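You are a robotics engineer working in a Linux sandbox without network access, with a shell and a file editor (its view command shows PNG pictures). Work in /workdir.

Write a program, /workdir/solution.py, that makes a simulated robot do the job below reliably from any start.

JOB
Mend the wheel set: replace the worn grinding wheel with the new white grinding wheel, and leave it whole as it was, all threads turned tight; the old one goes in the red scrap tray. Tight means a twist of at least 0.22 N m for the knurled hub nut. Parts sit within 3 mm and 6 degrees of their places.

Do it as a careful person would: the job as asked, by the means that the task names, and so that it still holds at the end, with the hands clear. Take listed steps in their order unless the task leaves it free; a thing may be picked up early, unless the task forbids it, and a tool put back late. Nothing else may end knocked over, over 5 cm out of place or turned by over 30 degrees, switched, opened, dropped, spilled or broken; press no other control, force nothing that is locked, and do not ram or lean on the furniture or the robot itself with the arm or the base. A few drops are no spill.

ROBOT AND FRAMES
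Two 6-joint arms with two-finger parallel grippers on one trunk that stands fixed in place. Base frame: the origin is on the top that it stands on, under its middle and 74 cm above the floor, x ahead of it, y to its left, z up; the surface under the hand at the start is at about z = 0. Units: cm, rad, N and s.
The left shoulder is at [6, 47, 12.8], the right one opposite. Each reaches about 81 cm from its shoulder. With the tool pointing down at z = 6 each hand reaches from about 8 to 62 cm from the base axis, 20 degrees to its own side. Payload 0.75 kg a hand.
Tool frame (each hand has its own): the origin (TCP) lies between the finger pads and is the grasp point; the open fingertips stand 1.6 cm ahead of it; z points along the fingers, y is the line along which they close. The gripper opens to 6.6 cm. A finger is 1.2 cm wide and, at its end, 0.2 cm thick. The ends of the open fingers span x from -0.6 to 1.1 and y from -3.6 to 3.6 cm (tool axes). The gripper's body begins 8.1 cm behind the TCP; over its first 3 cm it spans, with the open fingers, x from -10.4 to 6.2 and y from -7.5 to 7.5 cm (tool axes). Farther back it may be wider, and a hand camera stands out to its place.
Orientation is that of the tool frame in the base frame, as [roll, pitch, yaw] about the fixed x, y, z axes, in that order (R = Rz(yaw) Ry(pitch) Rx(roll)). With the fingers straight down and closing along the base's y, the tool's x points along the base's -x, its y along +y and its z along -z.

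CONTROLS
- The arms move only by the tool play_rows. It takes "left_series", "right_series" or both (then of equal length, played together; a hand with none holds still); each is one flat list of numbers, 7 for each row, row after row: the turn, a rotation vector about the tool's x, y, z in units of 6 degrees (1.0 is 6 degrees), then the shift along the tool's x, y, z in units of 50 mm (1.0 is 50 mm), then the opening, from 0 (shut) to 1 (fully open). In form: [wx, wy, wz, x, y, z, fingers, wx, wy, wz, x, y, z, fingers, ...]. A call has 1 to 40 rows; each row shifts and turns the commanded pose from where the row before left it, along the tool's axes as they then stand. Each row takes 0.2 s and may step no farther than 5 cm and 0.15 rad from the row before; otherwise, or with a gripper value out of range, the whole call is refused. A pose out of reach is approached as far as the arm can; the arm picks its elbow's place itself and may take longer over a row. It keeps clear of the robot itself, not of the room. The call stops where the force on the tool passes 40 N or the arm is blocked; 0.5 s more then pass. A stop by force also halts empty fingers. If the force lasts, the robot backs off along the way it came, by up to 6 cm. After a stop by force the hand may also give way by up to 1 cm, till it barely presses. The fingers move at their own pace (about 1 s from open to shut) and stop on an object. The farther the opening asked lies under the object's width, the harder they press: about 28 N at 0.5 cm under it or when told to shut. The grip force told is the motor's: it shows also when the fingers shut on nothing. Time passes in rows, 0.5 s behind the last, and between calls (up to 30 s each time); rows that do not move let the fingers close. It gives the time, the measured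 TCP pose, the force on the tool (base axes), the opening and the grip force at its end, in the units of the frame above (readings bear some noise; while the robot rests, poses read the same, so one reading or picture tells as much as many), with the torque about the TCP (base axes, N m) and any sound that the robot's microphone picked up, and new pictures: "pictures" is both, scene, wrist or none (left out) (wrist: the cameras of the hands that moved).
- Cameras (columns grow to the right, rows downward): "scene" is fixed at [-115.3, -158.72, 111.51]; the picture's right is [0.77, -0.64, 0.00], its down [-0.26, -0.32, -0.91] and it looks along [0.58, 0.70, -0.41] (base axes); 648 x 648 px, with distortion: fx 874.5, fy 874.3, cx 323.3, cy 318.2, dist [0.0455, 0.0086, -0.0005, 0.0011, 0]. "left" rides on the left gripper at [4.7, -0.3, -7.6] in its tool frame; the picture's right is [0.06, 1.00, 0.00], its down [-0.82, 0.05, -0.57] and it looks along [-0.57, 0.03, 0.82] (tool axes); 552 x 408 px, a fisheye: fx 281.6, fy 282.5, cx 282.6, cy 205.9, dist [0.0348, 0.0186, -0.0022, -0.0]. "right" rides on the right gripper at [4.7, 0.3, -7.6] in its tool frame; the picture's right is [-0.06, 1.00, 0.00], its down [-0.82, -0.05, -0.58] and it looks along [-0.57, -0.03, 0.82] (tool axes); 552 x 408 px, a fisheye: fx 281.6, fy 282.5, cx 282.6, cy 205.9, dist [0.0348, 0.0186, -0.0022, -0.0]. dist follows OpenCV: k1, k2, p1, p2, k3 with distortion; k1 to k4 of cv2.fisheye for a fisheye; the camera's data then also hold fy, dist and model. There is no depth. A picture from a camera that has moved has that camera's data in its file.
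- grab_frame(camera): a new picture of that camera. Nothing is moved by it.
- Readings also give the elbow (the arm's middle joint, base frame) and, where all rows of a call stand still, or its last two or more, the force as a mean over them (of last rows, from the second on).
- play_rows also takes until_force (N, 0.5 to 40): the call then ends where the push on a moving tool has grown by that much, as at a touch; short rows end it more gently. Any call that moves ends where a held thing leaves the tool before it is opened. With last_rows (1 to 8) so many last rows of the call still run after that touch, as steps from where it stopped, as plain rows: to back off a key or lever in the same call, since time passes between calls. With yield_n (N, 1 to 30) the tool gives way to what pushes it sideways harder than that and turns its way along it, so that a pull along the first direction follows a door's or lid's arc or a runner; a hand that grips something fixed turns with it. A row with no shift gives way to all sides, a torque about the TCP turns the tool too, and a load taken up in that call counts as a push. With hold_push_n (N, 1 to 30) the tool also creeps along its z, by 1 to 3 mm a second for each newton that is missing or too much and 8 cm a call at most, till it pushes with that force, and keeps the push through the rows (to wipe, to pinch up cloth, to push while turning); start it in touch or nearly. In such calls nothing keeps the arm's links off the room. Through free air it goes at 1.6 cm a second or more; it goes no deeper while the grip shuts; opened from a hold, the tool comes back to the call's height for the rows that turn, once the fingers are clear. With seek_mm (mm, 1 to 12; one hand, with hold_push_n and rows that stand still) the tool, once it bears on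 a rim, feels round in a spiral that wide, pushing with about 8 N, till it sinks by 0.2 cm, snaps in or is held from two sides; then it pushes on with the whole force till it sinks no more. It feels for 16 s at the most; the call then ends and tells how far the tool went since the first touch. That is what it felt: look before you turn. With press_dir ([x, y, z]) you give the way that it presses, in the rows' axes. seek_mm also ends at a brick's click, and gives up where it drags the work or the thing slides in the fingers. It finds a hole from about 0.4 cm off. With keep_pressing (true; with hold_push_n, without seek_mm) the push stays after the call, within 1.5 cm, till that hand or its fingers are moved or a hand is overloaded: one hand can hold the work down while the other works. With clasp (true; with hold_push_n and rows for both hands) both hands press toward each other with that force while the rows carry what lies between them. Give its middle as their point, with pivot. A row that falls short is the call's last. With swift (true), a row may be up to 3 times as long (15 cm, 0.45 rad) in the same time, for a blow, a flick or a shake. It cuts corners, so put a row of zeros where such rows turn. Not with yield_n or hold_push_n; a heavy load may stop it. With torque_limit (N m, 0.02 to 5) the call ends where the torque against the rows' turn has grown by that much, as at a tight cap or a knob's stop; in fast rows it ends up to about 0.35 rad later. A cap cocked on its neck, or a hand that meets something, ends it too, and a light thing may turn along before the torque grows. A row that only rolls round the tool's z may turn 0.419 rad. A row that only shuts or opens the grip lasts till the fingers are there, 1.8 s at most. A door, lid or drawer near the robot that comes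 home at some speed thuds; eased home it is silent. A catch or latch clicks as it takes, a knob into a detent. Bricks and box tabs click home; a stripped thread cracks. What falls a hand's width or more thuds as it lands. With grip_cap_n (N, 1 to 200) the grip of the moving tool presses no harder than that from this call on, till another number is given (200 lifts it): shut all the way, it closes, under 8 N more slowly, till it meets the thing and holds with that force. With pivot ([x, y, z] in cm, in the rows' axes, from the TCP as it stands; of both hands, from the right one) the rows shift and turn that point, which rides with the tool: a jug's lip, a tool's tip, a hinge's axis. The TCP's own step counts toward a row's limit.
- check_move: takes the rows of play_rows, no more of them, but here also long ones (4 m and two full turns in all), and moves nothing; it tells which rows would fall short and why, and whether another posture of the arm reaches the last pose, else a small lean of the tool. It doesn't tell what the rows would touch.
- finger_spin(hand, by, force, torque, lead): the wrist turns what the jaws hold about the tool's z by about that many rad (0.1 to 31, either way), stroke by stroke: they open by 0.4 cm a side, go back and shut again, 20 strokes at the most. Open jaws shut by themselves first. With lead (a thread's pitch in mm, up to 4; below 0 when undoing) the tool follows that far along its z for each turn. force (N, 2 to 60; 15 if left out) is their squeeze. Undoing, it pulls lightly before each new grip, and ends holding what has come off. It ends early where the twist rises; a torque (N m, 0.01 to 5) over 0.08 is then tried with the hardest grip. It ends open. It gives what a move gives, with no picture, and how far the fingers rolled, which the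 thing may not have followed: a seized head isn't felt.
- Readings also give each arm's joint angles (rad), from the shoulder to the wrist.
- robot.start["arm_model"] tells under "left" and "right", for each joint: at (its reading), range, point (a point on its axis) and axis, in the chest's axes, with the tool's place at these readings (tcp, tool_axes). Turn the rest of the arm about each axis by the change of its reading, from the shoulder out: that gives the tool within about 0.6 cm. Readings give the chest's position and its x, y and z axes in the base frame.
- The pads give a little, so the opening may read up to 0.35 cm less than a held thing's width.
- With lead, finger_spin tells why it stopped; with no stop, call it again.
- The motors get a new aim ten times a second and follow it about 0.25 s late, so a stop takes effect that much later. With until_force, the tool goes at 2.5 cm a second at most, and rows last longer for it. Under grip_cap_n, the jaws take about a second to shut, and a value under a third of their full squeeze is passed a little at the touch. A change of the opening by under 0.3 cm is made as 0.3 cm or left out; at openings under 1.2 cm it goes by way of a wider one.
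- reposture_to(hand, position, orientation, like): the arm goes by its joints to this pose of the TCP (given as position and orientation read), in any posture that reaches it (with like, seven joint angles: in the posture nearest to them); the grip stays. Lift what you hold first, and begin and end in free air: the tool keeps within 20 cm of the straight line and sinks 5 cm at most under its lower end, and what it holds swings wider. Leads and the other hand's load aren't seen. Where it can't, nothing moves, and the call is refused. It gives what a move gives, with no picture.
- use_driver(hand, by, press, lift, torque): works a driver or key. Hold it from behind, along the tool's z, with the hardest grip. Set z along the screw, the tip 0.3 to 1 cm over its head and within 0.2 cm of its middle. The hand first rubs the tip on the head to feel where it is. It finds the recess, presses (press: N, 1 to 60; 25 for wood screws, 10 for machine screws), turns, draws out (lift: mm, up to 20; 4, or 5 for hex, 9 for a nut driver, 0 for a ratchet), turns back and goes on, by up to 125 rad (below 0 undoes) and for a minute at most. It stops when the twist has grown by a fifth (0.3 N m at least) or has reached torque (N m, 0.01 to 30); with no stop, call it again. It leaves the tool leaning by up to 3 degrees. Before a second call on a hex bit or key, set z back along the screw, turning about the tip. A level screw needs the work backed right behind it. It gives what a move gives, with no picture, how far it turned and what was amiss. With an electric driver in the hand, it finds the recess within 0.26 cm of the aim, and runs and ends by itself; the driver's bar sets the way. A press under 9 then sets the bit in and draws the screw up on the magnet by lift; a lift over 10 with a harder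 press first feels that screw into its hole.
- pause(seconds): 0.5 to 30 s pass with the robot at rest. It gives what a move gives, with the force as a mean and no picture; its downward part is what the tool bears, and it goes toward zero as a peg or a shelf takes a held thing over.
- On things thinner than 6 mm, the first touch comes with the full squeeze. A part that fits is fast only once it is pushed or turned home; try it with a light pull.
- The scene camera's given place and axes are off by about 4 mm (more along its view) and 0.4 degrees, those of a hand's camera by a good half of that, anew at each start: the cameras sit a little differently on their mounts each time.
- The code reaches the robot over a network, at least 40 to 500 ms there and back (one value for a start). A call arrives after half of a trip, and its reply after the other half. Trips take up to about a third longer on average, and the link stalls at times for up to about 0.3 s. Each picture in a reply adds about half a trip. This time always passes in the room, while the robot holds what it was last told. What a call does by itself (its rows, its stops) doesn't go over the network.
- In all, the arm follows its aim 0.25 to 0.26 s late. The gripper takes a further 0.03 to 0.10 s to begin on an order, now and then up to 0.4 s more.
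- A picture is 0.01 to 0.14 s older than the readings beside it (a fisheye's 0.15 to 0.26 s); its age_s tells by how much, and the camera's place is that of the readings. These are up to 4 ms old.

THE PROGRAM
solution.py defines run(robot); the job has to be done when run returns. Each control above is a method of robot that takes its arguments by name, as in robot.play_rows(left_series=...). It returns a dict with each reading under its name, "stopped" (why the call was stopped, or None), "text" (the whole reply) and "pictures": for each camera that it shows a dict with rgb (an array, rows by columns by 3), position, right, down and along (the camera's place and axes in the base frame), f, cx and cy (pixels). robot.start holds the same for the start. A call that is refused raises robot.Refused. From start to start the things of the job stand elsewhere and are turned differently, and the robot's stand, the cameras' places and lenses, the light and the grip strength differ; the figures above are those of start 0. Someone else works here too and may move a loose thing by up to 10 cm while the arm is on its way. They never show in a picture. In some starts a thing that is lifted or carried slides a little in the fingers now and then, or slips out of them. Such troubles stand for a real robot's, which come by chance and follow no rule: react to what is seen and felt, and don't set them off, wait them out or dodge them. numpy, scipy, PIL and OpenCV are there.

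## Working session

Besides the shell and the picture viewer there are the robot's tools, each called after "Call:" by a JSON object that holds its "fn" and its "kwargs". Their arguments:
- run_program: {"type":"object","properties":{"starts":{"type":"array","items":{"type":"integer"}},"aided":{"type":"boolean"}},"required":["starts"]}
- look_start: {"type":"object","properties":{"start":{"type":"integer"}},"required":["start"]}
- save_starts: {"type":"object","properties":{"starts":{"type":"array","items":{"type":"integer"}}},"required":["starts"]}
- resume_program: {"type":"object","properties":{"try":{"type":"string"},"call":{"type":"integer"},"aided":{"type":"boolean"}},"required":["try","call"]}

Start 0 reads:
time_s: 0.0
left_position: [27.42, 9.7, 32.16]
left_orientation: [3.129, -0.005, 3.141]
left_wrist_force: [-0.3, 0.3, -0.7]
left_moment: [-0.05, 0.02, 0.01]
left_grip_width: 6.6
left_grip_force: 0.1
left_joint angles: [1.051, 0.375, 0.0, 0.724, 0.0, 2.056, 1.049]
left_elbow: [14.2, 32.59, 38.49]
right_position: [25.87, -13.17, 32.22]
right_orientation: [-3.131, -0.005, -3.141]
right_wrist_force: [-0.3, -0.9, -0.8]
right_moment: [0.0, -0.02, 0.01]
right_grip_width: 6.6
right_grip_force: 0.1
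right_joint angles: [1.04, 0.192, 0.0, 1.0, 0.0, 1.962, 1.038]
right_elbow: [11.9, -37.01, 41.11]
chest position: [0.01, -0.01, 12.81]
chest axes: [[1.0, 0.0, 0.0], [0.0, 1.0, 0.0], [0.0, 0.0, 1.0]]
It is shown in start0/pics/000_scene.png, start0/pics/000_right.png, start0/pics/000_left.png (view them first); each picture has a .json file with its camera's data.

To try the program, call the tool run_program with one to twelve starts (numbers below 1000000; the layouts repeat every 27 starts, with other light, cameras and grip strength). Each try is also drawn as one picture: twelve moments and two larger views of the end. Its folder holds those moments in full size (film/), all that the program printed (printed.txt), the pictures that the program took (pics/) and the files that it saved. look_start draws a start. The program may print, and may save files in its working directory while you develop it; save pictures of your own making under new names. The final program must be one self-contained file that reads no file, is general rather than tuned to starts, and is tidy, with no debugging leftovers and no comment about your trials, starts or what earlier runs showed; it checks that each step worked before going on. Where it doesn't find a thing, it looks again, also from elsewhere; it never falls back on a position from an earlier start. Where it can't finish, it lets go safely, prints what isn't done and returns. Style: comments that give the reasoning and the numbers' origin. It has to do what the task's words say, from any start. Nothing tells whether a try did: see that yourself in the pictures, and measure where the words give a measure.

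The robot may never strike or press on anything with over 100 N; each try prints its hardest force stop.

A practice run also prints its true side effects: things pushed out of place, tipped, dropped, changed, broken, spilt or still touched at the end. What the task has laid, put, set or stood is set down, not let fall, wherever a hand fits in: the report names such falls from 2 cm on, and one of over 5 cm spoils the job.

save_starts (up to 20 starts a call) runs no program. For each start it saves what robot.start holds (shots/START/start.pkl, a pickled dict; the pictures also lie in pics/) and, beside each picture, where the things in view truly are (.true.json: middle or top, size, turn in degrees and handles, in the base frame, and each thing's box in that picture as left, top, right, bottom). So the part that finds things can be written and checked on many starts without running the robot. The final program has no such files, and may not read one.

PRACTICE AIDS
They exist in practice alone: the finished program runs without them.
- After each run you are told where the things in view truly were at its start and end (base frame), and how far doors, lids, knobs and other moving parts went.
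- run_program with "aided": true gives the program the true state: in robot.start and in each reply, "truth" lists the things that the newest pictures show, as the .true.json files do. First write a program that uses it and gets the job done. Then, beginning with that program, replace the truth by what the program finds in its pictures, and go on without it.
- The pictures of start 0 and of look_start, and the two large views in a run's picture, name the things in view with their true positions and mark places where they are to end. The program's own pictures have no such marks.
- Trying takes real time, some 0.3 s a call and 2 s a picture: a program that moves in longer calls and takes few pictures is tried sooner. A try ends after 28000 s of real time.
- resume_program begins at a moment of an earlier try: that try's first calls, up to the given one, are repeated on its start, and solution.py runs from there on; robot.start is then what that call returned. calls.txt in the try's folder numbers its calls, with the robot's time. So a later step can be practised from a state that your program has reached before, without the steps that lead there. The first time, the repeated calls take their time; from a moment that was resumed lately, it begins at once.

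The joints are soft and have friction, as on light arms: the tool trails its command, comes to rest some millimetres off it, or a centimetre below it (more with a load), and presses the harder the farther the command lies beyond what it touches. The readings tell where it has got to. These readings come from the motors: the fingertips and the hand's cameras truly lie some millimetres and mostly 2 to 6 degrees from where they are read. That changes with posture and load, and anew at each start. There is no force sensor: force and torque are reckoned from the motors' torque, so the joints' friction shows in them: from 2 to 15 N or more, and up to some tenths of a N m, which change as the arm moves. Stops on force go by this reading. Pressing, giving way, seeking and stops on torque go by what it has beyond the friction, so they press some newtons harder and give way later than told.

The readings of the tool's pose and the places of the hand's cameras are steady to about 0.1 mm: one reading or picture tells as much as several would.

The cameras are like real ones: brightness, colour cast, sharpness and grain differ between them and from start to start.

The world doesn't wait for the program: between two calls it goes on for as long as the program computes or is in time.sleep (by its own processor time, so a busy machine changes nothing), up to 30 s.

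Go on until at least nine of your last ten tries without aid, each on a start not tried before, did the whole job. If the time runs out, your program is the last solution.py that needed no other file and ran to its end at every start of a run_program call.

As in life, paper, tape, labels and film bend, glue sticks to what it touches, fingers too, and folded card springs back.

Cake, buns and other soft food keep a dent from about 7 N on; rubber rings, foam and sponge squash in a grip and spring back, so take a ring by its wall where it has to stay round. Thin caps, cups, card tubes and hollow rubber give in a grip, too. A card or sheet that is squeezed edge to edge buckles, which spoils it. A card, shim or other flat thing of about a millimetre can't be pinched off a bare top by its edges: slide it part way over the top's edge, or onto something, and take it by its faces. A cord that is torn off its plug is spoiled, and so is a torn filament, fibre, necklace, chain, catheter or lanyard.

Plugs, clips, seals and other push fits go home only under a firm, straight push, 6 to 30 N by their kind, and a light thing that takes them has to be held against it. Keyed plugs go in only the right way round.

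```bash
cd /workdir; ls -laR . | head -50; cat start0/pics/*.json; nproc; free -g; python3 -c "import cv2,scipy,numpy;print(cv2.__version__,scipy.__version__,numpy.__version__)"
```

```text
.:
total 16
drwxr-xr-x  4 agent agent 4096 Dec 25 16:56 .
drwxr-xr-x 22 root  root  4096 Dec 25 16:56 ..
drwxr-xr-x  2 agent agent 4096 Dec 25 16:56 pics
drwxr-xr-x  3 agent agent 4096 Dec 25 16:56 start0

./pics:
total 8
drwxr-xr-x 2 agent agent 4096 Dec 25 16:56 .
drwxr-xr-x 4 agent agent 4096 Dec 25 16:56 ..

./start0:
total 12
drwxr-xr-x 3 agent agent 4096 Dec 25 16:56 .
drwxr-xr-x 4 agent agent 4096 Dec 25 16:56 ..
drwxr-xr-x 2 agent agent 4096 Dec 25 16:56 pics

./start0/pics:
total 1292
drwxr-xr-x 2 agent agent   4096 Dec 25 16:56 .
drwxr-xr-x 3 agent agent   4096 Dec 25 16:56 ..
-rw-r--r-- 1 agent agent    267 Jan  1  1970 000_left.json
-rw-r--r-- 1 agent agent 369488 Jan  1  1970 000_left.png
-rw-r--r-- 1 agent agent    272 Jan  1  1970 000_right.json
-rw-r--r-- 1 agent agent 367247 Jan  1  1970 000_right.png
-rw-r--r-- 1 agent agent    276 Jan  1  1970 000_scene.json
-rw-r--r-- 1 agent agent 559779 Jan  1  1970 000_scene.png
{"position": [22.73, 9.31, 39.74], "right": [-0.0594, 0.9981, 0.013], "down": [0.8196, 0.0413, 0.5713], "along": [0.5697, 0.0446, -0.8206], "f": 281.6, "cx": 282.6, "cy": 205.9, "fy": 282.5, "dist": [0.0348, 0.0186, -0.0022, -0.0], "model": "fisheye", "age_s": 0.235}{"position": [21.21, -12.89, 39.75], "right": [0.0596, 0.9982, -0.0102], "down": [0.8193, -0.0431, 0.5718], "along": [0.5703, -0.0425, -0.8203], "f": 281.6, "cx": 282.6, "cy": 205.9, "fy": 282.5, "dist": [0.0348, 0.0186, -0.0022, -0.0], "model": "fisheye", "age_s": 0.168}{"position": [-115.3, -158.72, 111.51], "right": [0.7696, -0.6386, 0.0], "down": [-0.2633, -0.3173, -0.911], "along": [0.5817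, 0.7011, -0.4124], "f": 874.5, "cx": 323.3, "cy": 318.2, "fy": 874.3, "dist": [0.0455, 0.0086, -0.0005, 0.0011, 0], "model": "radial", "age_s": 0.125}2
               total        used        free      shared  buff/cache   available
Mem:               3           0           3           0           0           3
Swap:              0           0           0
4.12.0 1.16.1 2.3.5
```

View /workdir/start0/pics/000_scene.png

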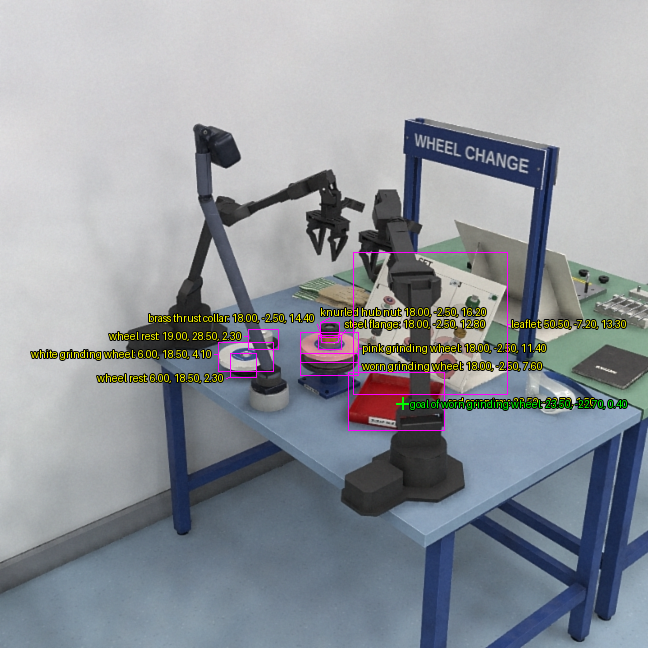

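View /workdir/start0/pics/000_right.png

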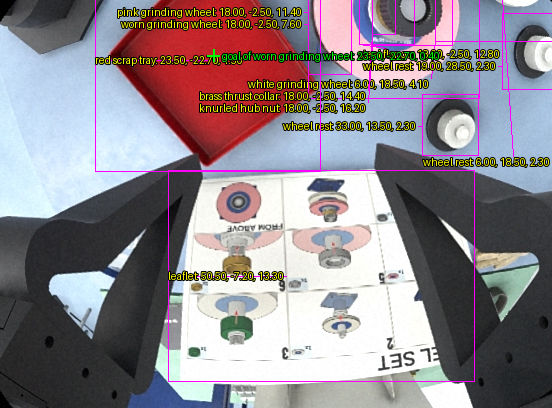

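View /workdir/start0/pics/000_left.png

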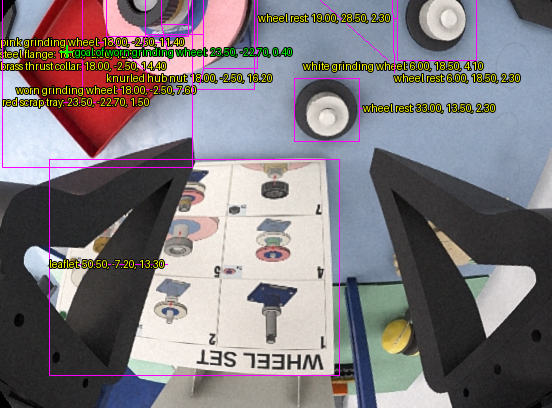

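Call:
{"fn": "save_starts", "kwargs": {"starts": [0,1,2,3,4,5,6,7,8,9,10,11,12,13,14,15,16,17,18,19]}}

```text
shots/0: start.pkl, pics/000_scene.true.json, pics/000_right.true.json, pics/000_left.true.json
shots/1: start.pkl, pics/000_scene.true.json, pics/000_right.true.json, pics/000_left.true.json
shots/2: start.pkl, pics/000_scene.true.json, pics/000_right.true.json, pics/000_left.true.json
shots/3: start.pkl, pics/000_scene.true.json, pics/000_right.true.json, pics/000_left.true.json
shots/4: start.pkl, pics/000_scene.true.json, pics/000_right.true.json, pics/000_left.true.json
shots/5: start.pkl, pics/000_scene.true.json, pics/000_right.true.json, pics/000_left.true.json
shots/6: start.pkl, pics/000_scene.true.json, pics/000_right.true.json, pics/000_left.true.json
shots/7: start.pkl, pics/000_scene.true.json, pics/000_right.true.json, pics/000_left.true.json
shots/8: start.pkl, pics/000_scene.true.json, pics/000_right.true.json, pics/000_left.true.json
shots/9: start.pkl, pics/000_scene.true.json, pics/000_right.true.json, pics/000_left.true.json
shots/10: start.pkl, pics/000_scene.true.json, pics/000_right.true.json, pics/000_left.true.json
shots/11: start.pkl, pics/000_scene.true.json, pics/000_right.true.json, pics/000_left.true.json
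shots/12: start.pkl, pics/000_scene.true.json, pics/000_right.true.json, pics/000_left.true.json
shots/13: start.pkl, pics/000_scene.true.json, pics/000_right.true.json, pics/000_left.true.json
shots/14: start.pkl, pics/000_scene.true.json, pics/000_right.true.json, pics/000_left.true.json
shots/15: start.pkl, pics/000_scene.true.json, pics/000_right.true.json, pics/000_left.true.json
shots/16: start.pkl, pics/000_scene.true.json, pics/000_right.true.json, pics/000_left.true.json
shots/17: start.pkl, pics/000_scene.true.json, pics/000_right.true.json, pics/000_left.true.json
shots/18: start.pkl, pics/000_scene.true.json, pics/000_right.true.json, pics/000_left.true.json
shots/19: start.pkl, pics/000_scene.true.json, pics/000_right.true.json, pics/000_left.true.json
```

Call:
{"fn": "look_start", "kwargs": {"start": 1}}

```text
time_s: 0.0
left_position: [29.92, 19.07, 32.26]
left_orientation: [3.133, -0.007, -3.142]
left_wrist_force: [-0.4, -0.3, -0.4]
left_moment: [0.01, 0.0, 0.05]
left_grip_width: 6.61
left_grip_force: 0.0
left_joint angles: [0.862, 0.094, 0.0, 1.133, 0.0, 1.927, 0.862]
left_elbow: [11.69, 40.42, 42.08]
right_position: [28.08, -7.43, 32.12]
right_orientation: [-3.131, -0.005, 3.141]
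right_wrist_force: [-0.4, -1.1, -0.6]
right_moment: [0.06, -0.03, 0.02]
right_grip_width: 6.61
right_grip_force: 0.1
right_joint angles: [1.063, 0.552, 0.0, 0.421, 0.0, 2.182, 1.061]
right_elbow: [16.1, -28.8, 35.22]
chest position: [0.01, 0.0, 12.8]
chest axes: [[1.0, -0.0002, 0.0], [0.0002, 1.0, 0.0], [0.0, 0.0, 1.0]]
pictures: runs/002_start1/pics/000_scene.png, runs/002_start1/pics/000_right.png, runs/002_start1/pics/000_left.png
```

Call:
{"fn": "save_starts", "kwargs": {"starts": [20,21,22,23,24,25,26]}}

```text
shots/20: start.pkl, pics/000_scene.true.json, pics/000_right.true.json, pics/000_left.true.json
shots/21: start.pkl, pics/000_scene.true.json, pics/000_right.true.json, pics/000_left.true.json
shots/22: start.pkl, pics/000_scene.true.json, pics/000_right.true.json, pics/000_left.true.json
shots/23: start.pkl, pics/000_scene.true.json, pics/000_right.true.json, pics/000_left.true.json
shots/24: start.pkl, pics/000_scene.true.json, pics/000_right.true.json, pics/000_left.true.json
shots/25: start.pkl, pics/000_scene.true.json, pics/000_right.true.json, pics/000_left.true.json
shots/26: start.pkl, pics/000_scene.true.json, pics/000_right.true.json, pics/000_left.true.json
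```

```bash
cd /workdir; ls shots/0 shots/0/pics; cat shots/0/pics/000_scene.true.json; echo; python3 -c "
import pickle
d=pickle.load(open('shots/0/start.pkl','rb'))
for k,v in d.items():
    if k=='pictures':
        for c,p in v.items(): print(c,{a:(b if a!='rgb' else b.shape) for a,b in p.items()})
    else: print(k,repr(v))
"
```

```text
shots/0:
pics
start.pkl

shots/0/pics:
000_left.json
000_left.png
000_left.true.json
000_right.json
000_right.png
000_right.true.json
000_scene.json
000_scene.png
000_scene.true.json
{"time_s": 0.0, "things": [{"name": "white grinding wheel", "centre": [6.0, 18.5, 4.1], "size": [15.0, 15.0, 1.3], "yaw": -85.0, "tilt": 0, "foot_top_z": [3.4, 4.7], "box": [218, 342, 273, 371]}, {"name": "pink grinding wheel", "centre": [18.0, -2.5, 11.4], "size": [15.0, 15.0, 1.3], "yaw": -90.0, "tilt": 0, "foot_top_z": [10.7, 12.0], "box": [300, 332, 358, 362]}, {"name": "steel flange", "centre": [18.0, -2.5, 12.8], "size": [5.8, 5.8, 1.6], "yaw": -90.0, "tilt": 0, "foot_top_z": [12.0, 13.6], "box": [318, 335, 341, 349]}, {"name": "brass thrust collar", "centre": [18.0, -2.5, 14.4], "size": [4.5, 4.5, 1.5], "yaw": -90.0, "tilt": 0, "foot_top_z": [13.6, 15.1], "box": [321, 335, 338, 342]}, {"name": "knurled hub nut", "centre": [18.0, -2.5, 16.2], "size": [5.0, 5.0, 2.0], "yaw": -90.0, "tilt": 0, "foot_top_z": [15.2, 17.2], "box": [320, 322, 339, 337]}, {"name": "worn grinding wheel", "centre": [18.0, -2.5, 7.6], "size": [15.0, 15.0, 1.3], "yaw": -90.0, "tilt": 0, "foot_top_z": [6.9, 8.2], "box": [300, 353, 358, 375]}, {"name": "scrap", "top": [23.5, -22.7, 0.4], "size": [19.4, 21.4], "yaw": -57.0}, {"name": "wheel rest", "centre": [33.0, 13.5, 2.3], "size": [9.0, 9.0, 4.5], "yaw": -90.0, "tilt": 0, "foot_top_z": [0.0, 4.5]}, {"name": "red scrap tray",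 "centre": [23.5, -22.7, 1.5], "size": [20.0, 22.0, 3.0], "yaw": -57.0, "tilt": 0, "foot_top_z": [0.0, 3.0], "box": [348, 372, 444, 430]}, {"name": "leaflet", "centre": [50.5, -7.2, 13.3], "size": [42.0, 19.3, 26.5], "yaw": -89.0, "tilt": 0, "foot_top_z": [0.0, 26.5], "box": [353, 252, 507, 394]}, {"name": "wheel rest", "centre": [19.0, 28.5, 2.3], "size": [9.0, 9.0, 4.5], "yaw": -90.0, "tilt": 0, "foot_top_z": [0.0, 4.5], "box": [248, 329, 278, 349]}, {"name": "wheel rest", "centre": [6.0, 18.5, 2.3], "size": [9.0, 9.0, 4.5], "yaw": -110.0, "tilt": 0, "foot_top_z": [0.0, 4.5], "box": [230, 353, 256, 377]}]}
stopped None
text 'time_s: 0.0\nleft_position: [27.42, 9.7, 32.16]\nleft_orientation: [3.129, -0.005, 3.141]\nleft_wrist_force: [-0.3, 0.3, -0.7]\nleft_moment: [-0.05, 0.02, 0.01]\nleft_grip_width: 6.6\nleft_grip_force: 0.1\nleft_joint angles: [1.051, 0.375, 0.0, 0.724, 0.0, 2.056, 1.049]\nleft_elbow: [14.2, 32.59, 38.49]\nright_position: [25.87, -13.17, 32.22]\nright_orientation: [-3.131, -0.005, -3.141]\nright_wrist_force: [-0.3, -0.9, -0.8]\nright_moment: [0.0, -0.02, 0.01]\nright_grip_width: 6.6\nright_grip_force: 0.1\nright_joint angles: [1.04, 0.192, 0.0, 1.0, 0.0, 1.962, 1.038]\nright_elbow: [11.9, -37.01, 41.11]\nchest position: [0.01, -0.01, 12.81]\nchest axes: [[1.0, 0.0, 0.0], [0.0, 1.0, 0.0], [0.0, 0.0, 1.0]]'
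time_s 0.0
left_position [27.42, 9.7, 32.16]
left_orientation [3.129, -0.005, 3.141]
left_wrist_force [-0.3, 0.3, -0.7]
left_moment [-0.05, 0.02, 0.01]
left_grip_width 6.6
left_grip_force 0.1
left_joint angles [1.051, 0.375, 0.0, 0.724, 0.0, 2.056, 1.049]
left_elbow [14.2, 32.59, 38.49]
right_position [25.87, -13.17, 32.22]
right_orientation [-3.131, -0.005, -3.141]
right_wrist_force [-0.3, -0.9, -0.8]
right_moment [0.0, -0.02, 0.01]
right_grip_width 6.6
right_grip_force 0.1
right_joint angles [1.04, 0.192, 0.0, 1.0, 0.0, 1.962, 1.038]
right_elbow [11.9, -37.01, 41.11]
chest position [0.01, -0.01, 12.81]
chest axes [[1.0, 0.0, 0.0], [0.0, 1.0, 0.0], [0.0, 0.0, 1.0]]
scene {'position': array([-115.3 , -158.72,  111.51]), 'right': array([ 0.7696, -0.6386,  0.    ]), 'down': array([-0.2633, -0.3173, -0.911 ]), 'along': array([ 0.5817,  0.7011, -0.4124]), 'f': 874.5, 'cx': 323.3, 'cy': 318.2, 'fy': 874.3, 'dist': array([ 0.0455,  0.0086, -0.0005,  0.0011,  0.    ]), 'model': 'radial', 'age_s': 0.125, 'rgb': (648, 648, 3)}
right {'position': array([ 21.21, -12.89,  39.75]), 'right': array([ 0.0596,  0.9982, -0.0102]), 'down': array([ 0.8193, -0.0431,  0.5718]), 'along': array([ 0.5703, -0.0425, -0.8203]), 'f': 281.6, 'cx': 282.6, 'cy': 205.9, 'fy': 282.5, 'dist': array([ 0.0348,  0.0186, -0.0022, -0.    ]), 'model': 'fisheye', 'age_s': 0.168, 'rgb': (408, 552, 3)}
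left {'position': array([22.73,  9.31, 39.74]), 'right': array([-0.0594,  0.9981,  0.013 ]), 'down': array([0.8196, 0.0413, 0.5713]), 'along': array([ 0.5697,  0.0446, -0.8206]), 'f': 281.6, 'cx': 282.6, 'cy': 205.9, 'fy': 282.5, 'dist': array([ 0.0348,  0.0186, -0.0022, -0.    ]), 'model': 'fisheye', 'age_s': 0.235, 'rgb': (408, 552, 3)}
arm_model {'left': {'at': [1.05016, 0.37559, 0.0, 0.72449, -0.0007, 2.05547, 1.04894], 'range': [[-3.05433, 3.05433], [-1.81514, 1.22173], [0.0, 0.0], [0.03491, 3.10669], [-3.05433, 3.05433], [-1.8326, 2.19911], [-3.05433, 3.05433]], 'point': [[6.0, 47.0, -4.8], [6.0, 47.0, 0.0], [6.0, 47.0, 0.0], [14.23, 32.65, 25.73], [23.1, 17.19, 34.8], [27.53, 9.45, 39.34], [27.46, 9.58, 28.86]], 'axis': [[0.0, 0.0, -1.0], [0.8675, 0.4974, 0.0], [0.0, 0.0, 0.0], [0.8675, 0.4974, 0.0], [-0.4433, 0.7731, -0.4536], [0.8674, 0.4977, 0.0006], [0.0065, -0.0124, 0.9999]], 'slides': [False, False, False, False, False, False, False], 'tcp': [27.41, 9.7, 19.36], 'tool_axes': [[-1.0, 0.0001, 0.0057], [0.0001, 0.9999, 0.0124], [-0.0057, 0.0124, -0.9999]]}, 'right': {'at': [1.03987, 0.19199, 0.0, 1.0006, -0.00017, 1.96105, 1.03882], 'range': [[-3.05433, 3.05433], [-1.81514, 1.22173], [0.0, 0.0], [0.03491, 3.10669], [-3.05433, 3.05433], [-1.8326, 2.19911], [-3.05433, 3.05433]], 'point': [[6.0, -47.0, -4.8], [6.0, -47.0, 0.0], [6.0, -47.0, 0.0], [11.86, -37.02, 28.32], [21.27, -20.99, 35.7], [25.97, -12.98, 39.39], [25.91, -13.09, 28.92]], 'axis': [[0.0, 0.0, 1.0], [-0.8624, 0.5063, 0.0], [0.0, 0.0, 0.0], [-0.8624, 0.5063, 0.0], [0.4705, 0.8015, 0.3692], [-0.8623, 0.5063, -0.0002], [-0.006, -0.0106, -0.9999]], 'slides': [False, False, False, False, False, False, False], 'tcp': [25.86, -13.19, 19.42], 'tool_axes': [[-1.0, -0.0002, 0.0052], [-0.0002, 0.9999, -0.0106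], [-0.0052, -0.0106, -0.9999]]}}
```

```bash
cd /workdir; python3 -c "
import json
for s in range(27):
    T={}
    print('--',s)
    seen=set()
    for c in ['scene','left','right']:
        for t in json.load(open(f'shots/{s}/pics/000_{c}.true.json'))['things']:
            k=(t['name'],tuple(t.get('centre',t.get('top'))))
            if k in seen: continue
            seen.add(k)
            if t['name'] in ('scrap',): continue
            print('   ',t['name'],k[1],t['size'],t['yaw'],t.get('foot_top_z'))
" | head -330 | cut -c1-110 > /tmp/all.txt; head -72 /tmp/all.txt
```

```text
-- 0
    white grinding wheel (6.0, 18.5, 4.1) [15.0, 15.0, 1.3] -85.0 [3.4, 4.7]
    pink grinding wheel (18.0, -2.5, 11.4) [15.0, 15.0, 1.3] -90.0 [10.7, 12.0]
    steel flange (18.0, -2.5, 12.8) [5.8, 5.8, 1.6] -90.0 [12.0, 13.6]
    brass thrust collar (18.0, -2.5, 14.4) [4.5, 4.5, 1.5] -90.0 [13.6, 15.1]
    knurled hub nut (18.0, -2.5, 16.2) [5.0, 5.0, 2.0] -90.0 [15.2, 17.2]
    worn grinding wheel (18.0, -2.5, 7.6) [15.0, 15.0, 1.3] -90.0 [6.9, 8.2]
    wheel rest (33.0, 13.5, 2.3) [9.0, 9.0, 4.5] -90.0 [0.0, 4.5]
    red scrap tray (23.5, -22.7, 1.5) [20.0, 22.0, 3.0] -57.0 [0.0, 3.0]
    leaflet (50.5, -7.2, 13.3) [42.0, 19.3, 26.5] -89.0 [0.0, 26.5]
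    wheel rest (19.0, 28.5, 2.3) [9.0, 9.0, 4.5] -90.0 [0.0, 4.5]
    wheel rest (6.0, 18.5, 2.3) [9.0, 9.0, 4.5] -110.0 [0.0, 4.5]
-- 1
    white grinding wheel (30.0, -16.8, 4.1) [15.0, 15.0, 1.3] 140.0 [3.4, 4.7]
    pink grinding wheel (12.0, 2.5, 11.4) [15.0, 15.0, 1.3] 90.0 [10.7, 12.0]
    steel flange (12.0, 2.5, 12.8) [5.8, 5.8, 1.6] 90.0 [12.0, 13.6]
    brass thrust collar (12.0, 2.5, 14.4) [4.5, 4.5, 1.5] 90.0 [13.6, 15.1]
    knurled hub nut (12.0, 2.5, 16.2) [5.0, 5.0, 2.0] 90.0 [15.2, 17.2]
    worn grinding wheel (12.0, 2.5, 7.6) [15.0, 15.0, 1.3] 90.0 [6.9, 8.2]
    wheel rest (30.0, -16.8, 2.3) [9.0, 9.0, 4.5] 115.0 [0.0, 4.5]
    red scrap tray (23.3, 24.1, 1.5) [20.0, 22.0, 3.0] 102.0 [0.0, 3.0]
    wheel rest (11.0, -28.5, 2.3) [9.0, 9.0, 4.5] 90.0 [0.0, 4.5]
    wheel rest (-3.0, -13.5, 2.3) [9.0, 9.0, 4.5] 90.0 [0.0, 4.5]
-- 2
    white grinding wheel (4.1, 20.4, 4.1) [15.0, 15.0, 1.3] -30.0 [3.4, 4.7]
    green wheel spacer (18.0, 7.5, 9.5) [5.8, 5.8, 2.5] -90.0 [8.2, 10.7]
    pink grinding wheel (18.0, 7.5, 11.4) [15.0, 15.0, 1.3] -90.0 [10.7, 12.0]
    steel flange (18.0, 7.5, 12.8) [5.8, 5.8, 1.6] -90.0 [12.0, 13.6]
    brass thrust collar (18.0, 7.5, 14.4) [4.5, 4.5, 1.5] -90.0 [13.6, 15.1]
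    knurled hub nut (18.0, 7.5, 16.2) [5.0, 5.0, 2.0] -90.0 [15.2, 17.2]
    worn grinding wheel (18.0, 7.5, 7.6) [15.0, 15.0, 1.3] -90.0 [6.9, 8.2]
    wheel rest (33.0, 23.5, 2.3) [9.0, 9.0, 4.5] -90.0 [0.0, 4.5]
    red scrap tray (16.5, -24.3, 1.5) [20.0, 22.0, 3.0] -109.0 [0.0, 3.0]
    leaflet (56.8, -1.5, 13.3) [42.0, 19.3, 26.5] -91.0 [0.0, 26.5]
    wheel rest (19.0, 38.5, 2.3) [9.0, 9.0, 4.5] -90.0 [0.0, 4.5]
    wheel rest (4.1, 20.4, 2.3) [9.0, 9.0, 4.5] -55.0 [0.0, 4.5]
-- 3
    white grinding wheel (25.9, -11.7, 4.1) [15.0, 15.0, 1.3] 122.0 [3.4, 4.7]
    pink grinding wheel (12.0, 2.5, 11.4) [15.0, 15.0, 1.3] 90.0 [10.7, 12.0]
    steel flange (12.0, 2.5, 12.8) [5.8, 5.8, 1.6] 90.0 [12.0, 13.6]
    brass thrust collar (12.0, 2.5, 14.4) [4.5, 4.5, 1.5] 90.0 [13.6, 15.1]
    knurled hub nut (12.0, 2.5, 16.2) [5.0, 5.0, 2.0] 90.0 [15.2, 17.2]
    worn grinding wheel (12.0, 2.5, 7.6) [15.0, 15.0, 1.3] 90.0 [6.9, 8.2]
    red scrap tray (20.4, 22.1, 1.5) [20.0, 22.0, 3.0] 94.0 [0.0, 3.0]
    wheel rest (11.0, -28.5, 2.3) [9.0, 9.0, 4.5] 90.0 [0.0, 4.5]
-- 4
    white grinding wheel (6.4, 20.6, 4.1) [15.0, 15.0, 1.3] -95.0 [3.4, 4.7]
    pink grinding wheel (13.0, 2.5, 11.4) [15.0, 15.0, 1.3] -90.0 [10.7, 12.0]
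    steel flange (13.0, 2.5, 12.8) [5.8, 5.8, 1.6] -90.0 [12.0, 13.6]
    brass thrust collar (13.0, 2.5, 14.4) [4.5, 4.5, 1.5] -90.0 [13.6, 15.1]
    knurled hub nut (13.0, 2.5, 16.2) [5.0, 5.0, 2.0] -90.0 [15.2, 17.2]
    worn grinding wheel (13.0, 2.5, 7.6) [15.0, 15.0, 1.3] -90.0 [6.9, 8.2]
    leaflet (48.9, -5.3, 13.3) [42.0, 19.3, 26.5] -83.0 [0.0, 26.5]
    wheel rest (28.0, 18.5, 2.3) [9.0, 9.0, 4.5] -90.0 [0.0, 4.5]
    red scrap tray (22.2, -24.9, 1.5) [20.0, 22.0, 3.0] -78.0 [0.0, 3.0]
    wheel rest (6.4, 20.6, 2.3) [9.0, 9.0, 4.5] -120.0 [0.0, 4.5]
    wheel rest (14.0, 33.5, 2.3) [9.0, 9.0, 4.5] -90.0 [0.0, 4.5]
-- 5
    white grinding wheel (1.7, 19.8, 4.1) [15.0, 15.0, 1.3] -30.0 [3.4, 4.7]
    green wheel spacer (18.0, 7.5, 9.5) [5.8, 5.8, 2.5] -90.0 [8.2, 10.7]
    pink grinding wheel (18.0, 7.5, 11.4) [15.0, 15.0, 1.3] -90.0 [10.7, 12.0]
    steel flange (18.0, 7.5, 12.8) [5.8, 5.8, 1.6] -90.0 [12.0, 13.6]
    brass thrust collar (18.0, 7.5, 14.4) [4.5, 4.5, 1.5] -90.0 [13.6, 15.1]
    knurled hub nut (18.0, 7.5, 16.2) [5.0, 5.0, 2.0] -90.0 [15.2, 17.2]
    worn grinding wheel (18.0, 7.5, 7.6) [15.0, 15.0, 1.3] -90.0 [6.9, 8.2]
    wheel rest (33.0, 23.5, 2.3) [9.0, 9.0, 4.5] -90.0 [0.0, 4.5]
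    wheel rest (19.0, 38.5, 2.3) [9.0, 9.0, 4.5] -90.0 [0.0, 4.5]
    leaflet (51.8, 8.9, 13.3) [42.0, 19.3, 26.5] -83.0 [0.0, 26.5]
    safety goggles (58.0, -36.5, 3.7) [16.4, 15.9, 7.6] -110.0 [-0.1, 7.6]
    wheel rest (1.7, 19.8, 2.3) [9.0, 9.0, 4.5] -55.0 [0.0, 4.5]
-- 6
    white grinding wheel (0.8, 21.0, 4.1) [15.0, 15.0, 1.3] -90.0 [3.4, 4.7]
```

```bash
cd /workdir; python3 -c "
import pickle,cv2,numpy as np
ims=[]
for s in range(12):
    d=pickle.load(open(f'shots/{s}/start.pkl','rb'))
    im=d['pictures']['scene']['rgb'][200:500,150:550,::-1].copy()
    cv2.putText(im,str(s),(5,20),0,0.7,(0,0,255),2)
    ims.append(im)
cv2.imwrite('/tmp/m.png',np.vstack([np.hstack(ims[i*4:i*4+4]) for i in range(3)]))
"
```

```text
(no output)
```

View /tmp/m.png

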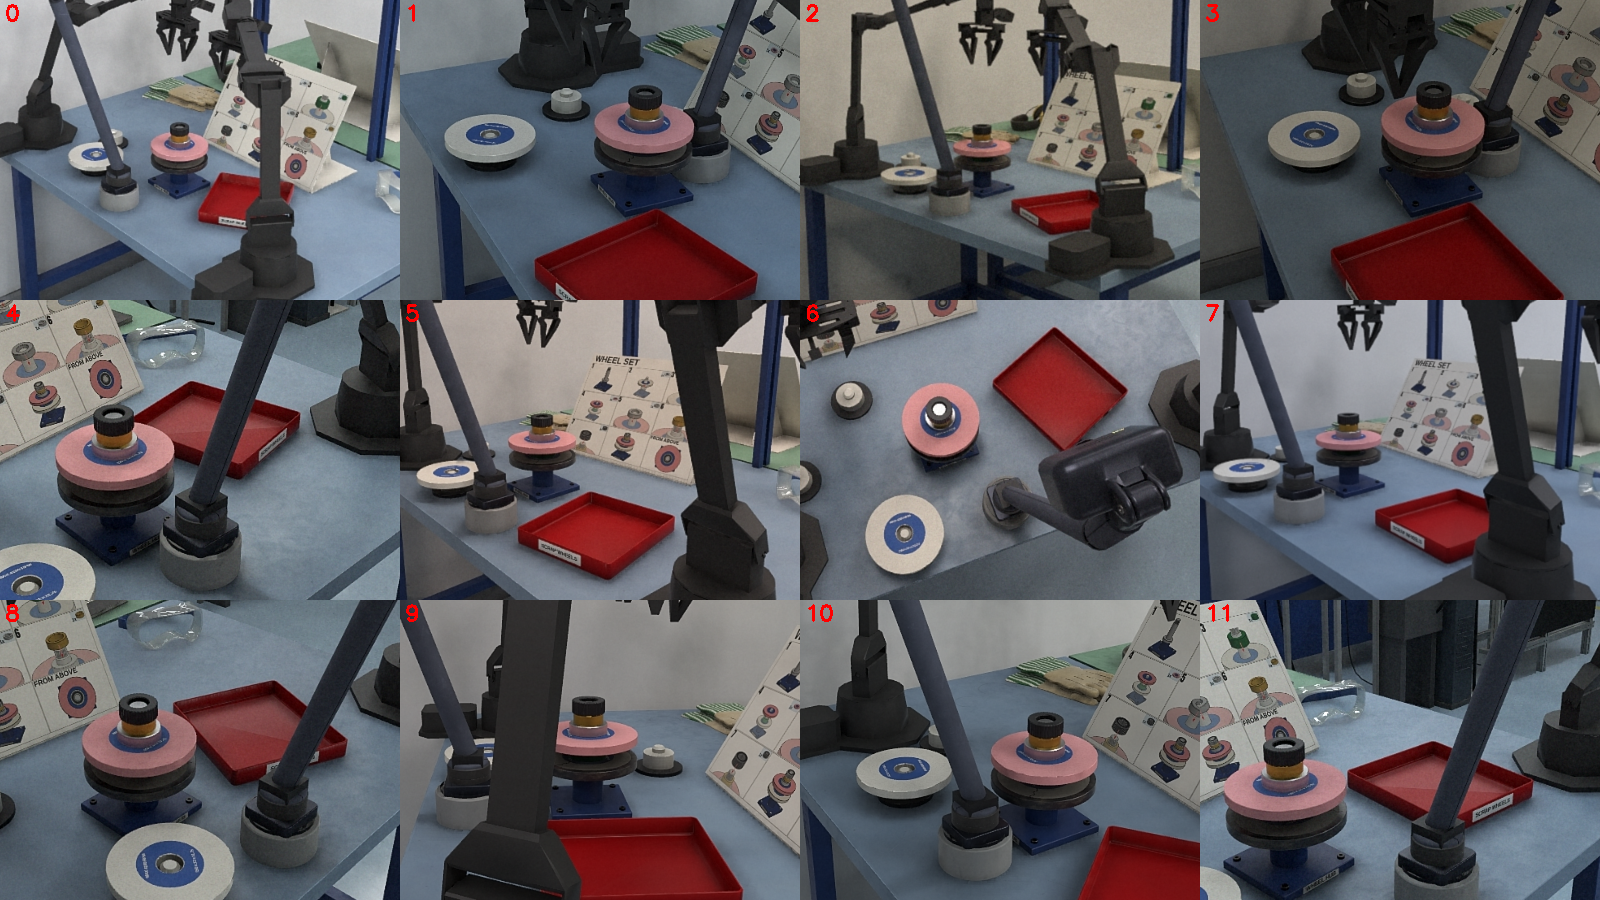

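```bash
cd /workdir; python3 -c "
import json,pickle
for s in range(27):
    seen={}
    for c in ['scene','left','right']:
        for t in json.load(open(f'shots/{s}/pics/000_{c}.true.json'))['things']:
            k=(t['name'],tuple(t.get('centre',t.get('top'))))
            seen[k]=t
    d=pickle.load(open(f'shots/{s}/start.pkl','rb'))
    g=lambda n:[(k[1][:2]+(t['yaw'],)) for k,t in seen.items() if k[0]==n]
    print(s,'nut',g('knurled hub nut'),'white',g('white grinding wheel'),'tray',g('red scrap tray'),'rests',[x[:2] for x in g('wheel rest')],'leaf',g('leaflet'),'\n     cam',d['pictures']['scene']['position'],d['pictures']['scene']['f'],d['pictures']['scene']['rgb'].shape,d['left_position'],d['right_position'],d['arm_model']['left']['point'][0],d['arm_model']['right']['point'][0], d['chest position'], sorted({k[0] for k in seen}-{'knurled hub nut','white grinding wheel','red scrap tray','wheel rest','leaflet','scrap','pink grinding wheel','steel flange','brass thrust collar','worn grinding wheel','green wheel spacer'}))
"
```

```text
0 nut [(18.0, -2.5, -90.0)] white [(6.0, 18.5, -85.0)] tray [(23.5, -22.7, -57.0)] rests [(33.0, 13.5), (19.0, 28.5), (6.0, 18.5)] leaf [(50.5, -7.2, -89.0)] 
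     cam [-115.3  -158.72  111.51] 874.5 (648, 648, 3) [27.42, 9.7, 32.16] [25.87, -13.17, 32.22] [6.0, 47.0, -4.8] [6.0, -47.0, -4.8] [0.01, -0.01, 12.81] []
1 nut [(12.0, 2.5, 90.0)] white [(30.0, -16.8, 140.0)] tray [(23.3, 24.1, 102.0)] rests [(30.0, -16.8), (11.0, -28.5), (-3.0, -13.5)] leaf [] 
     cam [ 70.85 104.94  70.21] 873.4 (648, 648, 3) [29.92, 19.07, 32.26] [28.08, -7.43, 32.12] [6.0, 47.0, -4.8] [6.0, -47.0, -4.8] [0.01, 0.0, 12.8] []
2 nut [(18.0, 7.5, -90.0)] white [(4.1, 20.4, -30.0)] tray [(16.5, -24.3, -109.0)] rests [(33.0, 23.5), (19.0, 38.5), (4.1, 20.4)] leaf [(56.8, -1.5, -91.0)] 
     cam [-134.41 -153.5    62.65] 874.5 (648, 648, 3) [29.55, 19.62, 32.26] [27.83, -8.44, 32.14] [6.0, 47.0, -4.8] [6.0, -47.0, -4.8] [-0.0, 0.0, 12.81] []
3 nut [(12.0, 2.5, 90.0)] white [(25.9, -11.7, 122.0)] tray [(20.4, 22.1, 94.0)] rests [(11.0, -28.5)] leaf [] 
     cam [49.73 71.73 59.56] 625.3 (648, 648, 3) [28.41, 21.15, 32.25] [30.02, -47.01, 32.62] [6.0, 47.0, -4.8] [6.0, -47.0, -4.8] [-0.01, -0.01, 12.79] []
4 nut [(13.0, 2.5, -90.0)] white [(6.4, 20.6, -95.0)] tray [(22.2, -24.9, -78.0)] rests [(28.0, 18.5), (6.4, 20.6), (14.0, 33.5)] leaf [(48.9, -5.3, -83.0)] 
     cam [-51.03  52.16  59.83] 746.1 (648, 648, 3) [27.27, 9.96, 32.16] [27.34, -9.68, 32.13] [6.0, 47.0, -4.8] [6.0, -47.0, -4.8] [-0.01, -0.01, 12.81] []
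5 nut [(18.0, 7.5, -90.0)] white [(1.7, 19.8, -30.0)] tray [] rests [(33.0, 23.5), (19.0, 38.5), (1.7, 19.8)] leaf [(51.8, 8.9, -83.0)] 
     cam [-45.65 -78.95  42.68] 493.9 (648, 648, 3) [27.88, 21.9, 32.32] [30.07, -46.98, 32.59] [6.0, 47.0, -4.8] [6.0, -47.0, -4.8] [0.0, -0.01, 12.81] ['safety goggles']
6 nut [(18.0, 7.5, -90.0)] white [(0.8, 21.0, -90.0)] tray [(19.8, -19.7, -66.0)] rests [(33.0, 23.5), (19.0, 38.5), (0.8, 21.0)] leaf [(54.8, 10.8, -91.0)] 
     cam [-20.33  15.06 113.17] 554.3 (648, 648, 3) [27.17, 22.79, 32.33] [30.03, -46.98, 32.65] [6.0, 47.0, -4.8] [6.0, -47.0, -4.8] [-0.02, -0.01, 12.78] ['safety goggles']
7 nut [(18.0, 7.5, -90.0)] white [(-0.1, 22.8, -43.0)] tray [(18.2, -24.3, -94.0)] rests [(33.0, 23.5), (19.0, 38.5), (-0.1, 22.8)] leaf [(56.6, 12.1, -94.0)] 
     cam [-49.69 -82.71  38.06] 502.5 (648, 648, 3) [30.22, 18.59, 32.29] [30.05, -47.04, 32.61] [6.0, 47.0, -4.8] [6.0, -47.0, -4.8] [-0.01, -0.01, 12.8] ['safety goggles']
8 nut [(18.0, 7.5, -90.0)] white [(3.8, 16.4, -38.0)] tray [(18.3, -18.5, -112.0)] rests [(33.0, 23.5), (19.0, 38.5), (3.8, 16.4)] leaf [(51.5, 10.7, -96.0)] 
     cam [-40.56  62.25  62.88] 722.9 (648, 648, 3) [28.14, 21.57, 32.26] [30.03, -47.02, 32.64] [6.0, 47.0, -4.8] [6.0, -47.0, -4.8] [0.01, -0.01, 12.8] ['safety goggles']
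9 nut [(18.0, 2.5, -90.0)] white [(2.1, 17.8, -65.0)] tray [(20.5, -19.2, -91.0)] rests [(33.0, 18.5), (19.0, 33.5), (2.1, 17.8)] leaf [(52.1, -5.4, -85.0)] 
     cam [  7.53 -87.74  38.17] 621.3 (648, 648, 3) [25.76, 13.4, 32.24] [26.53, -11.81, 32.22] [6.0, 47.0, -4.8] [6.0, -47.0, -4.8] [0.0, -0.01, 12.79] []
10 nut [(13.0, 2.5, -90.0)] white [(0.0, 21.1, -103.0)] tray [(15.5, -20.8, -53.0)] rests [(28.0, 18.5), (14.0, 33.5), (0.0, 21.1)] leaf [(45.3, 1.1, -94.0)] 
     cam [-44.11 -71.29  57.47] 727.9 (648, 648, 3) [28.85, 20.52, 32.29] [28.04, -7.48, 32.15] [6.0, 47.0, -4.8] [6.0, -47.0, -4.8] [-0.01, 0.0, 12.8] []
11 nut [(18.0, 7.5, -90.0)] white [(16.1, 25.7, -80.0)] tray [(17.1, -22.8, -96.0)] rests [(33.0, 23.5), (16.1, 25.7), (19.0, 38.5)] leaf [(51.4, -0.4, -84.0)] 
     cam [-42.35  57.3   48.99] 697.9 (648, 648, 3) [28.44, 21.22, 32.3] [30.06, -47.03, 32.64] [6.0, 47.0, -4.8] [6.0, -47.0, -4.8] [-0.0, 0.0, 12.8] ['safety goggles']
12 nut [(18.0, 7.5, -90.0)] white [(8.1, 19.1, -57.0)] tray [(24.1, -20.8, -59.0)] rests [(33.0, 23.5), (19.0, 38.5), (8.1, 19.1)] leaf [(55.4, 1.8, -85.0)] 
     cam [ -62.4  -205.75   64.14] 874.5 (648, 648, 3) [27.79, 21.96, 32.24] [30.07, -47.0, 32.61] [6.0, 47.0, -4.8] [6.0, -47.0, -4.8] [-0.0, -0.01, 12.8] ['safety goggles']
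13 nut [(13.0, 2.5, -90.0)] white [(0.6, 21.0, -82.0)] tray [(11.6, -24.2, -80.0)] rests [(28.0, 18.5), (14.0, 33.5), (0.6, 21.0)] leaf [(50.3, 5.5, -83.0)] 
     cam [-51.13  51.75  54.67] 653.4 (648, 648, 3) [25.99, 12.99, 32.2] [30.05, -46.97, 32.62] [6.0, 47.0, -4.8] [6.0, -47.0, -4.8] [0.03, -0.0, 12.81] ['safety goggles']
14 nut [(18.0, 7.5, -90.0)] white [(1.9, 27.2, -56.0)] tray [(20.8, -27.3, -106.0)] rests [(33.0, 23.5), (19.0, 38.5), (1.9, 27.2)] leaf [(50.5, 8.5, -87.0)] 
     cam [-53.81  59.07  53.43] 677.8 (648, 648, 3) [31.0, 28.17, 32.35] [30.04, -46.99, 32.62] [6.0, 47.0, -4.8] [6.0, -47.0, -4.8] [0.0, 0.0, 12.8] ['safety goggles']
15 nut [(13.0, 2.5, -90.0)] white [(0.6, 17.6, -98.0)] tray [] rests [(28.0, 18.5), (14.0, 33.5), (0.6, 17.6)] leaf [(48.7, 0.6, -101.0)] 
     cam [ -74.65 -103.94   44.09] 703.4 (648, 648, 3) [26.13, 12.68, 32.19] [30.02, -46.98, 32.56] [6.0, 47.0, -4.8] [6.0, -47.0, -4.8] [0.01, -0.0, 12.79] ['safety goggles']
16 nut [(18.0, 7.5, -90.0)] white [(15.1, 23.3, -70.0)] tray [(22.9, -28.3, -92.0)] rests [(33.0, 23.5), (15.1, 23.3), (19.0, 38.5)] leaf [(52.8, 3.1, -94.0)] 
     cam [ -99.53 -182.9    67.85] 874.5 (648, 648, 3) [25.71, 13.51, 32.28] [30.06, -46.98, 32.58] [6.0, 47.0, -4.8] [6.0, -47.0, -4.8] [-0.01, -0.02, 12.79] ['safety goggles']
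17 nut [(12.0, 2.5, 90.0)] white [(27.4, -10.2, 138.0)] tray [(22.4, 22.4, 99.0)] rests [(11.0, -28.5)] leaf [] 
     cam [43.42 79.25 48.32] 577.3 (648, 648, 3) [31.4, 27.74, 32.33] [30.05, -47.0, 32.61] [6.0, 47.0, -4.8] [6.0, -47.0, -4.8] [0.01, 0.01, 12.81] []
18 nut [(13.0, 2.5, -90.0)] white [(6.7, 17.1, -63.0)] tray [(22.0, -23.9, -96.0)] rests [(28.0, 18.5), (6.7, 17.1), (14.0, 33.5)] leaf [(50.3, -4.5, -98.0)] 
     cam [-38.52 -74.9   40.64] 682.1 (648, 648, 3) [27.43, 9.56, 32.2] [26.55, -11.72, 32.16] [6.0, 47.0, -4.8] [6.0, -47.0, -4.8] [-0.0, 0.0, 12.8] []
19 nut [(12.0, 2.5, 90.0)] white [(15.7, -15.6, 99.0)] tray [(8.4, 23.1, 103.0)] rests [(11.0, -28.5)] leaf [] 
     cam [ 98.99 127.01  84.86] 874.5 (648, 648, 3) [29.47, 19.74, 32.27] [30.05, -46.98, 32.62] [6.0, 47.0, -4.8] [6.0, -47.0, -4.8] [0.01, 0.0, 12.8] []
20 nut [(18.0, 7.5, -90.0)] white [(1.0, 15.4, -96.0)] tray [] rests [(33.0, 23.5), (19.0, 38.5), (1.0, 15.4)] leaf [(53.4, 7.9, -80.0)] 
     cam [-51.18  47.95  58.  ] 675.1 (648, 648, 3) [27.01, 22.96, 32.35] [30.06, -47.01, 32.63] [6.0, 47.0, -4.8] [6.0, -47.0, -4.8] [0.01, -0.0, 12.78] ['safety goggles']
21 nut [(12.0, 2.5, 90.0)] white [(20.5, -8.9, 135.0)] tray [(19.8, 26.2, 104.0)] rests [(11.0, -28.5), (20.5, -8.9)] leaf [] 
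     cam [ 49.83 110.77  69.79] 874.5 (648, 648, 3) [27.76, 22.08, 32.27] [30.02, -47.0, 32.61] [6.0, 47.0, -4.8] [6.0, -47.0, -4.8] [-0.01, 0.0, 12.78] []
22 nut [(12.0, 2.5, 90.0)] white [(27.1, -7.1, 120.0)] tray [(11.2, 23.1, 83.0)] rests [(11.0, -28.5), (27.1, -7.1)] leaf [] 
     cam [112.7  133.69  51.62] 874.5 (648, 648, 3) [28.66, 20.83, 35.33] [30.04, -47.02, 32.59] [6.0, 47.0, -4.8] [6.0, -47.0, -4.8] [-0.0, 0.0, 12.81] []
23 nut [(13.0, 2.5, -90.0)] white [(10.7, 18.3, -55.0)] tray [(14.2, -22.1, -116.0)] rests [(28.0, 18.5), (10.7, 18.3), (14.0, 33.5)] leaf [(48.4, -6.4, -83.0)] 
     cam [-28.71 -74.85  50.76] 662.3 (648, 648, 3) [25.77, 13.35, 32.22] [27.04, -10.72, 32.12] [6.0, 47.0, -4.8] [6.0, -47.0, -4.8] [-0.02, 0.01, 12.79] []
24 nut [(12.0, 2.5, 90.0)] white [(30.9, -8.1, 108.0)] tray [(17.7, 22.8, 94.0)] rests [(11.0, -28.5)] leaf [] 
     cam [74.36 59.19 57.7 ] 586.5 (648, 648, 3) [27.01, 23.06, 35.04] [30.01, -47.0, 32.6] [6.0, 47.0, -4.8] [6.0, -47.0, -4.8] [-0.01, 0.0, 12.81] []
25 nut [(12.0, 2.5, 90.0)] white [(26.8, -2.5, 138.0)] tray [(20.0, 21.4, 87.0)] rests [(26.8, -2.5), (11.0, -28.5)] leaf [] 
     cam [50.3  74.23 56.56] 553.8 (648, 648, 3) [27.92, 21.86, 32.29] [30.03, -46.99, 32.64] [6.0, 47.0, -4.8] [6.0, -47.0, -4.8] [-0.0, -0.0, 12.81] []
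26 nut [(13.0, 2.5, -90.0)] white [(0.5, 21.2, -101.0)] tray [(20.9, -18.4, -73.0)] rests [(28.0, 18.5), (14.0, 33.5), (0.5, 21.2)] leaf [(49.8, -0.3, -93.0)] 
     cam [-51.12 -62.2   54.69] 648.3 (648, 648, 3) [28.03, 21.78, 32.25] [27.84, -8.28, 32.18] [6.0, 47.0, -4.8] [6.0, -47.0, -4.8] [-0.01, -0.01, 12.81] []
```

```bash
cd /workdir; python3 -c "
import pickle,cv2,numpy as np
ims=[]
for s in range(12,27):
    d=pickle.load(open(f'shots/{s}/start.pkl','rb'))
    im=cv2.resize(d['pictures']['scene']['rgb'][:,:,::-1],(360,360),interpolation=cv2.INTER_AREA)
    cv2.putText(im,str(s),(5,20),0,0.7,(0,0,255),2)
    ims.append(im)
cv2.imwrite('/tmp/m.png',np.vstack([np.hstack(ims[i*5:i*5+5]) for i in range(3)]))
"
```

```text
(no output)
```

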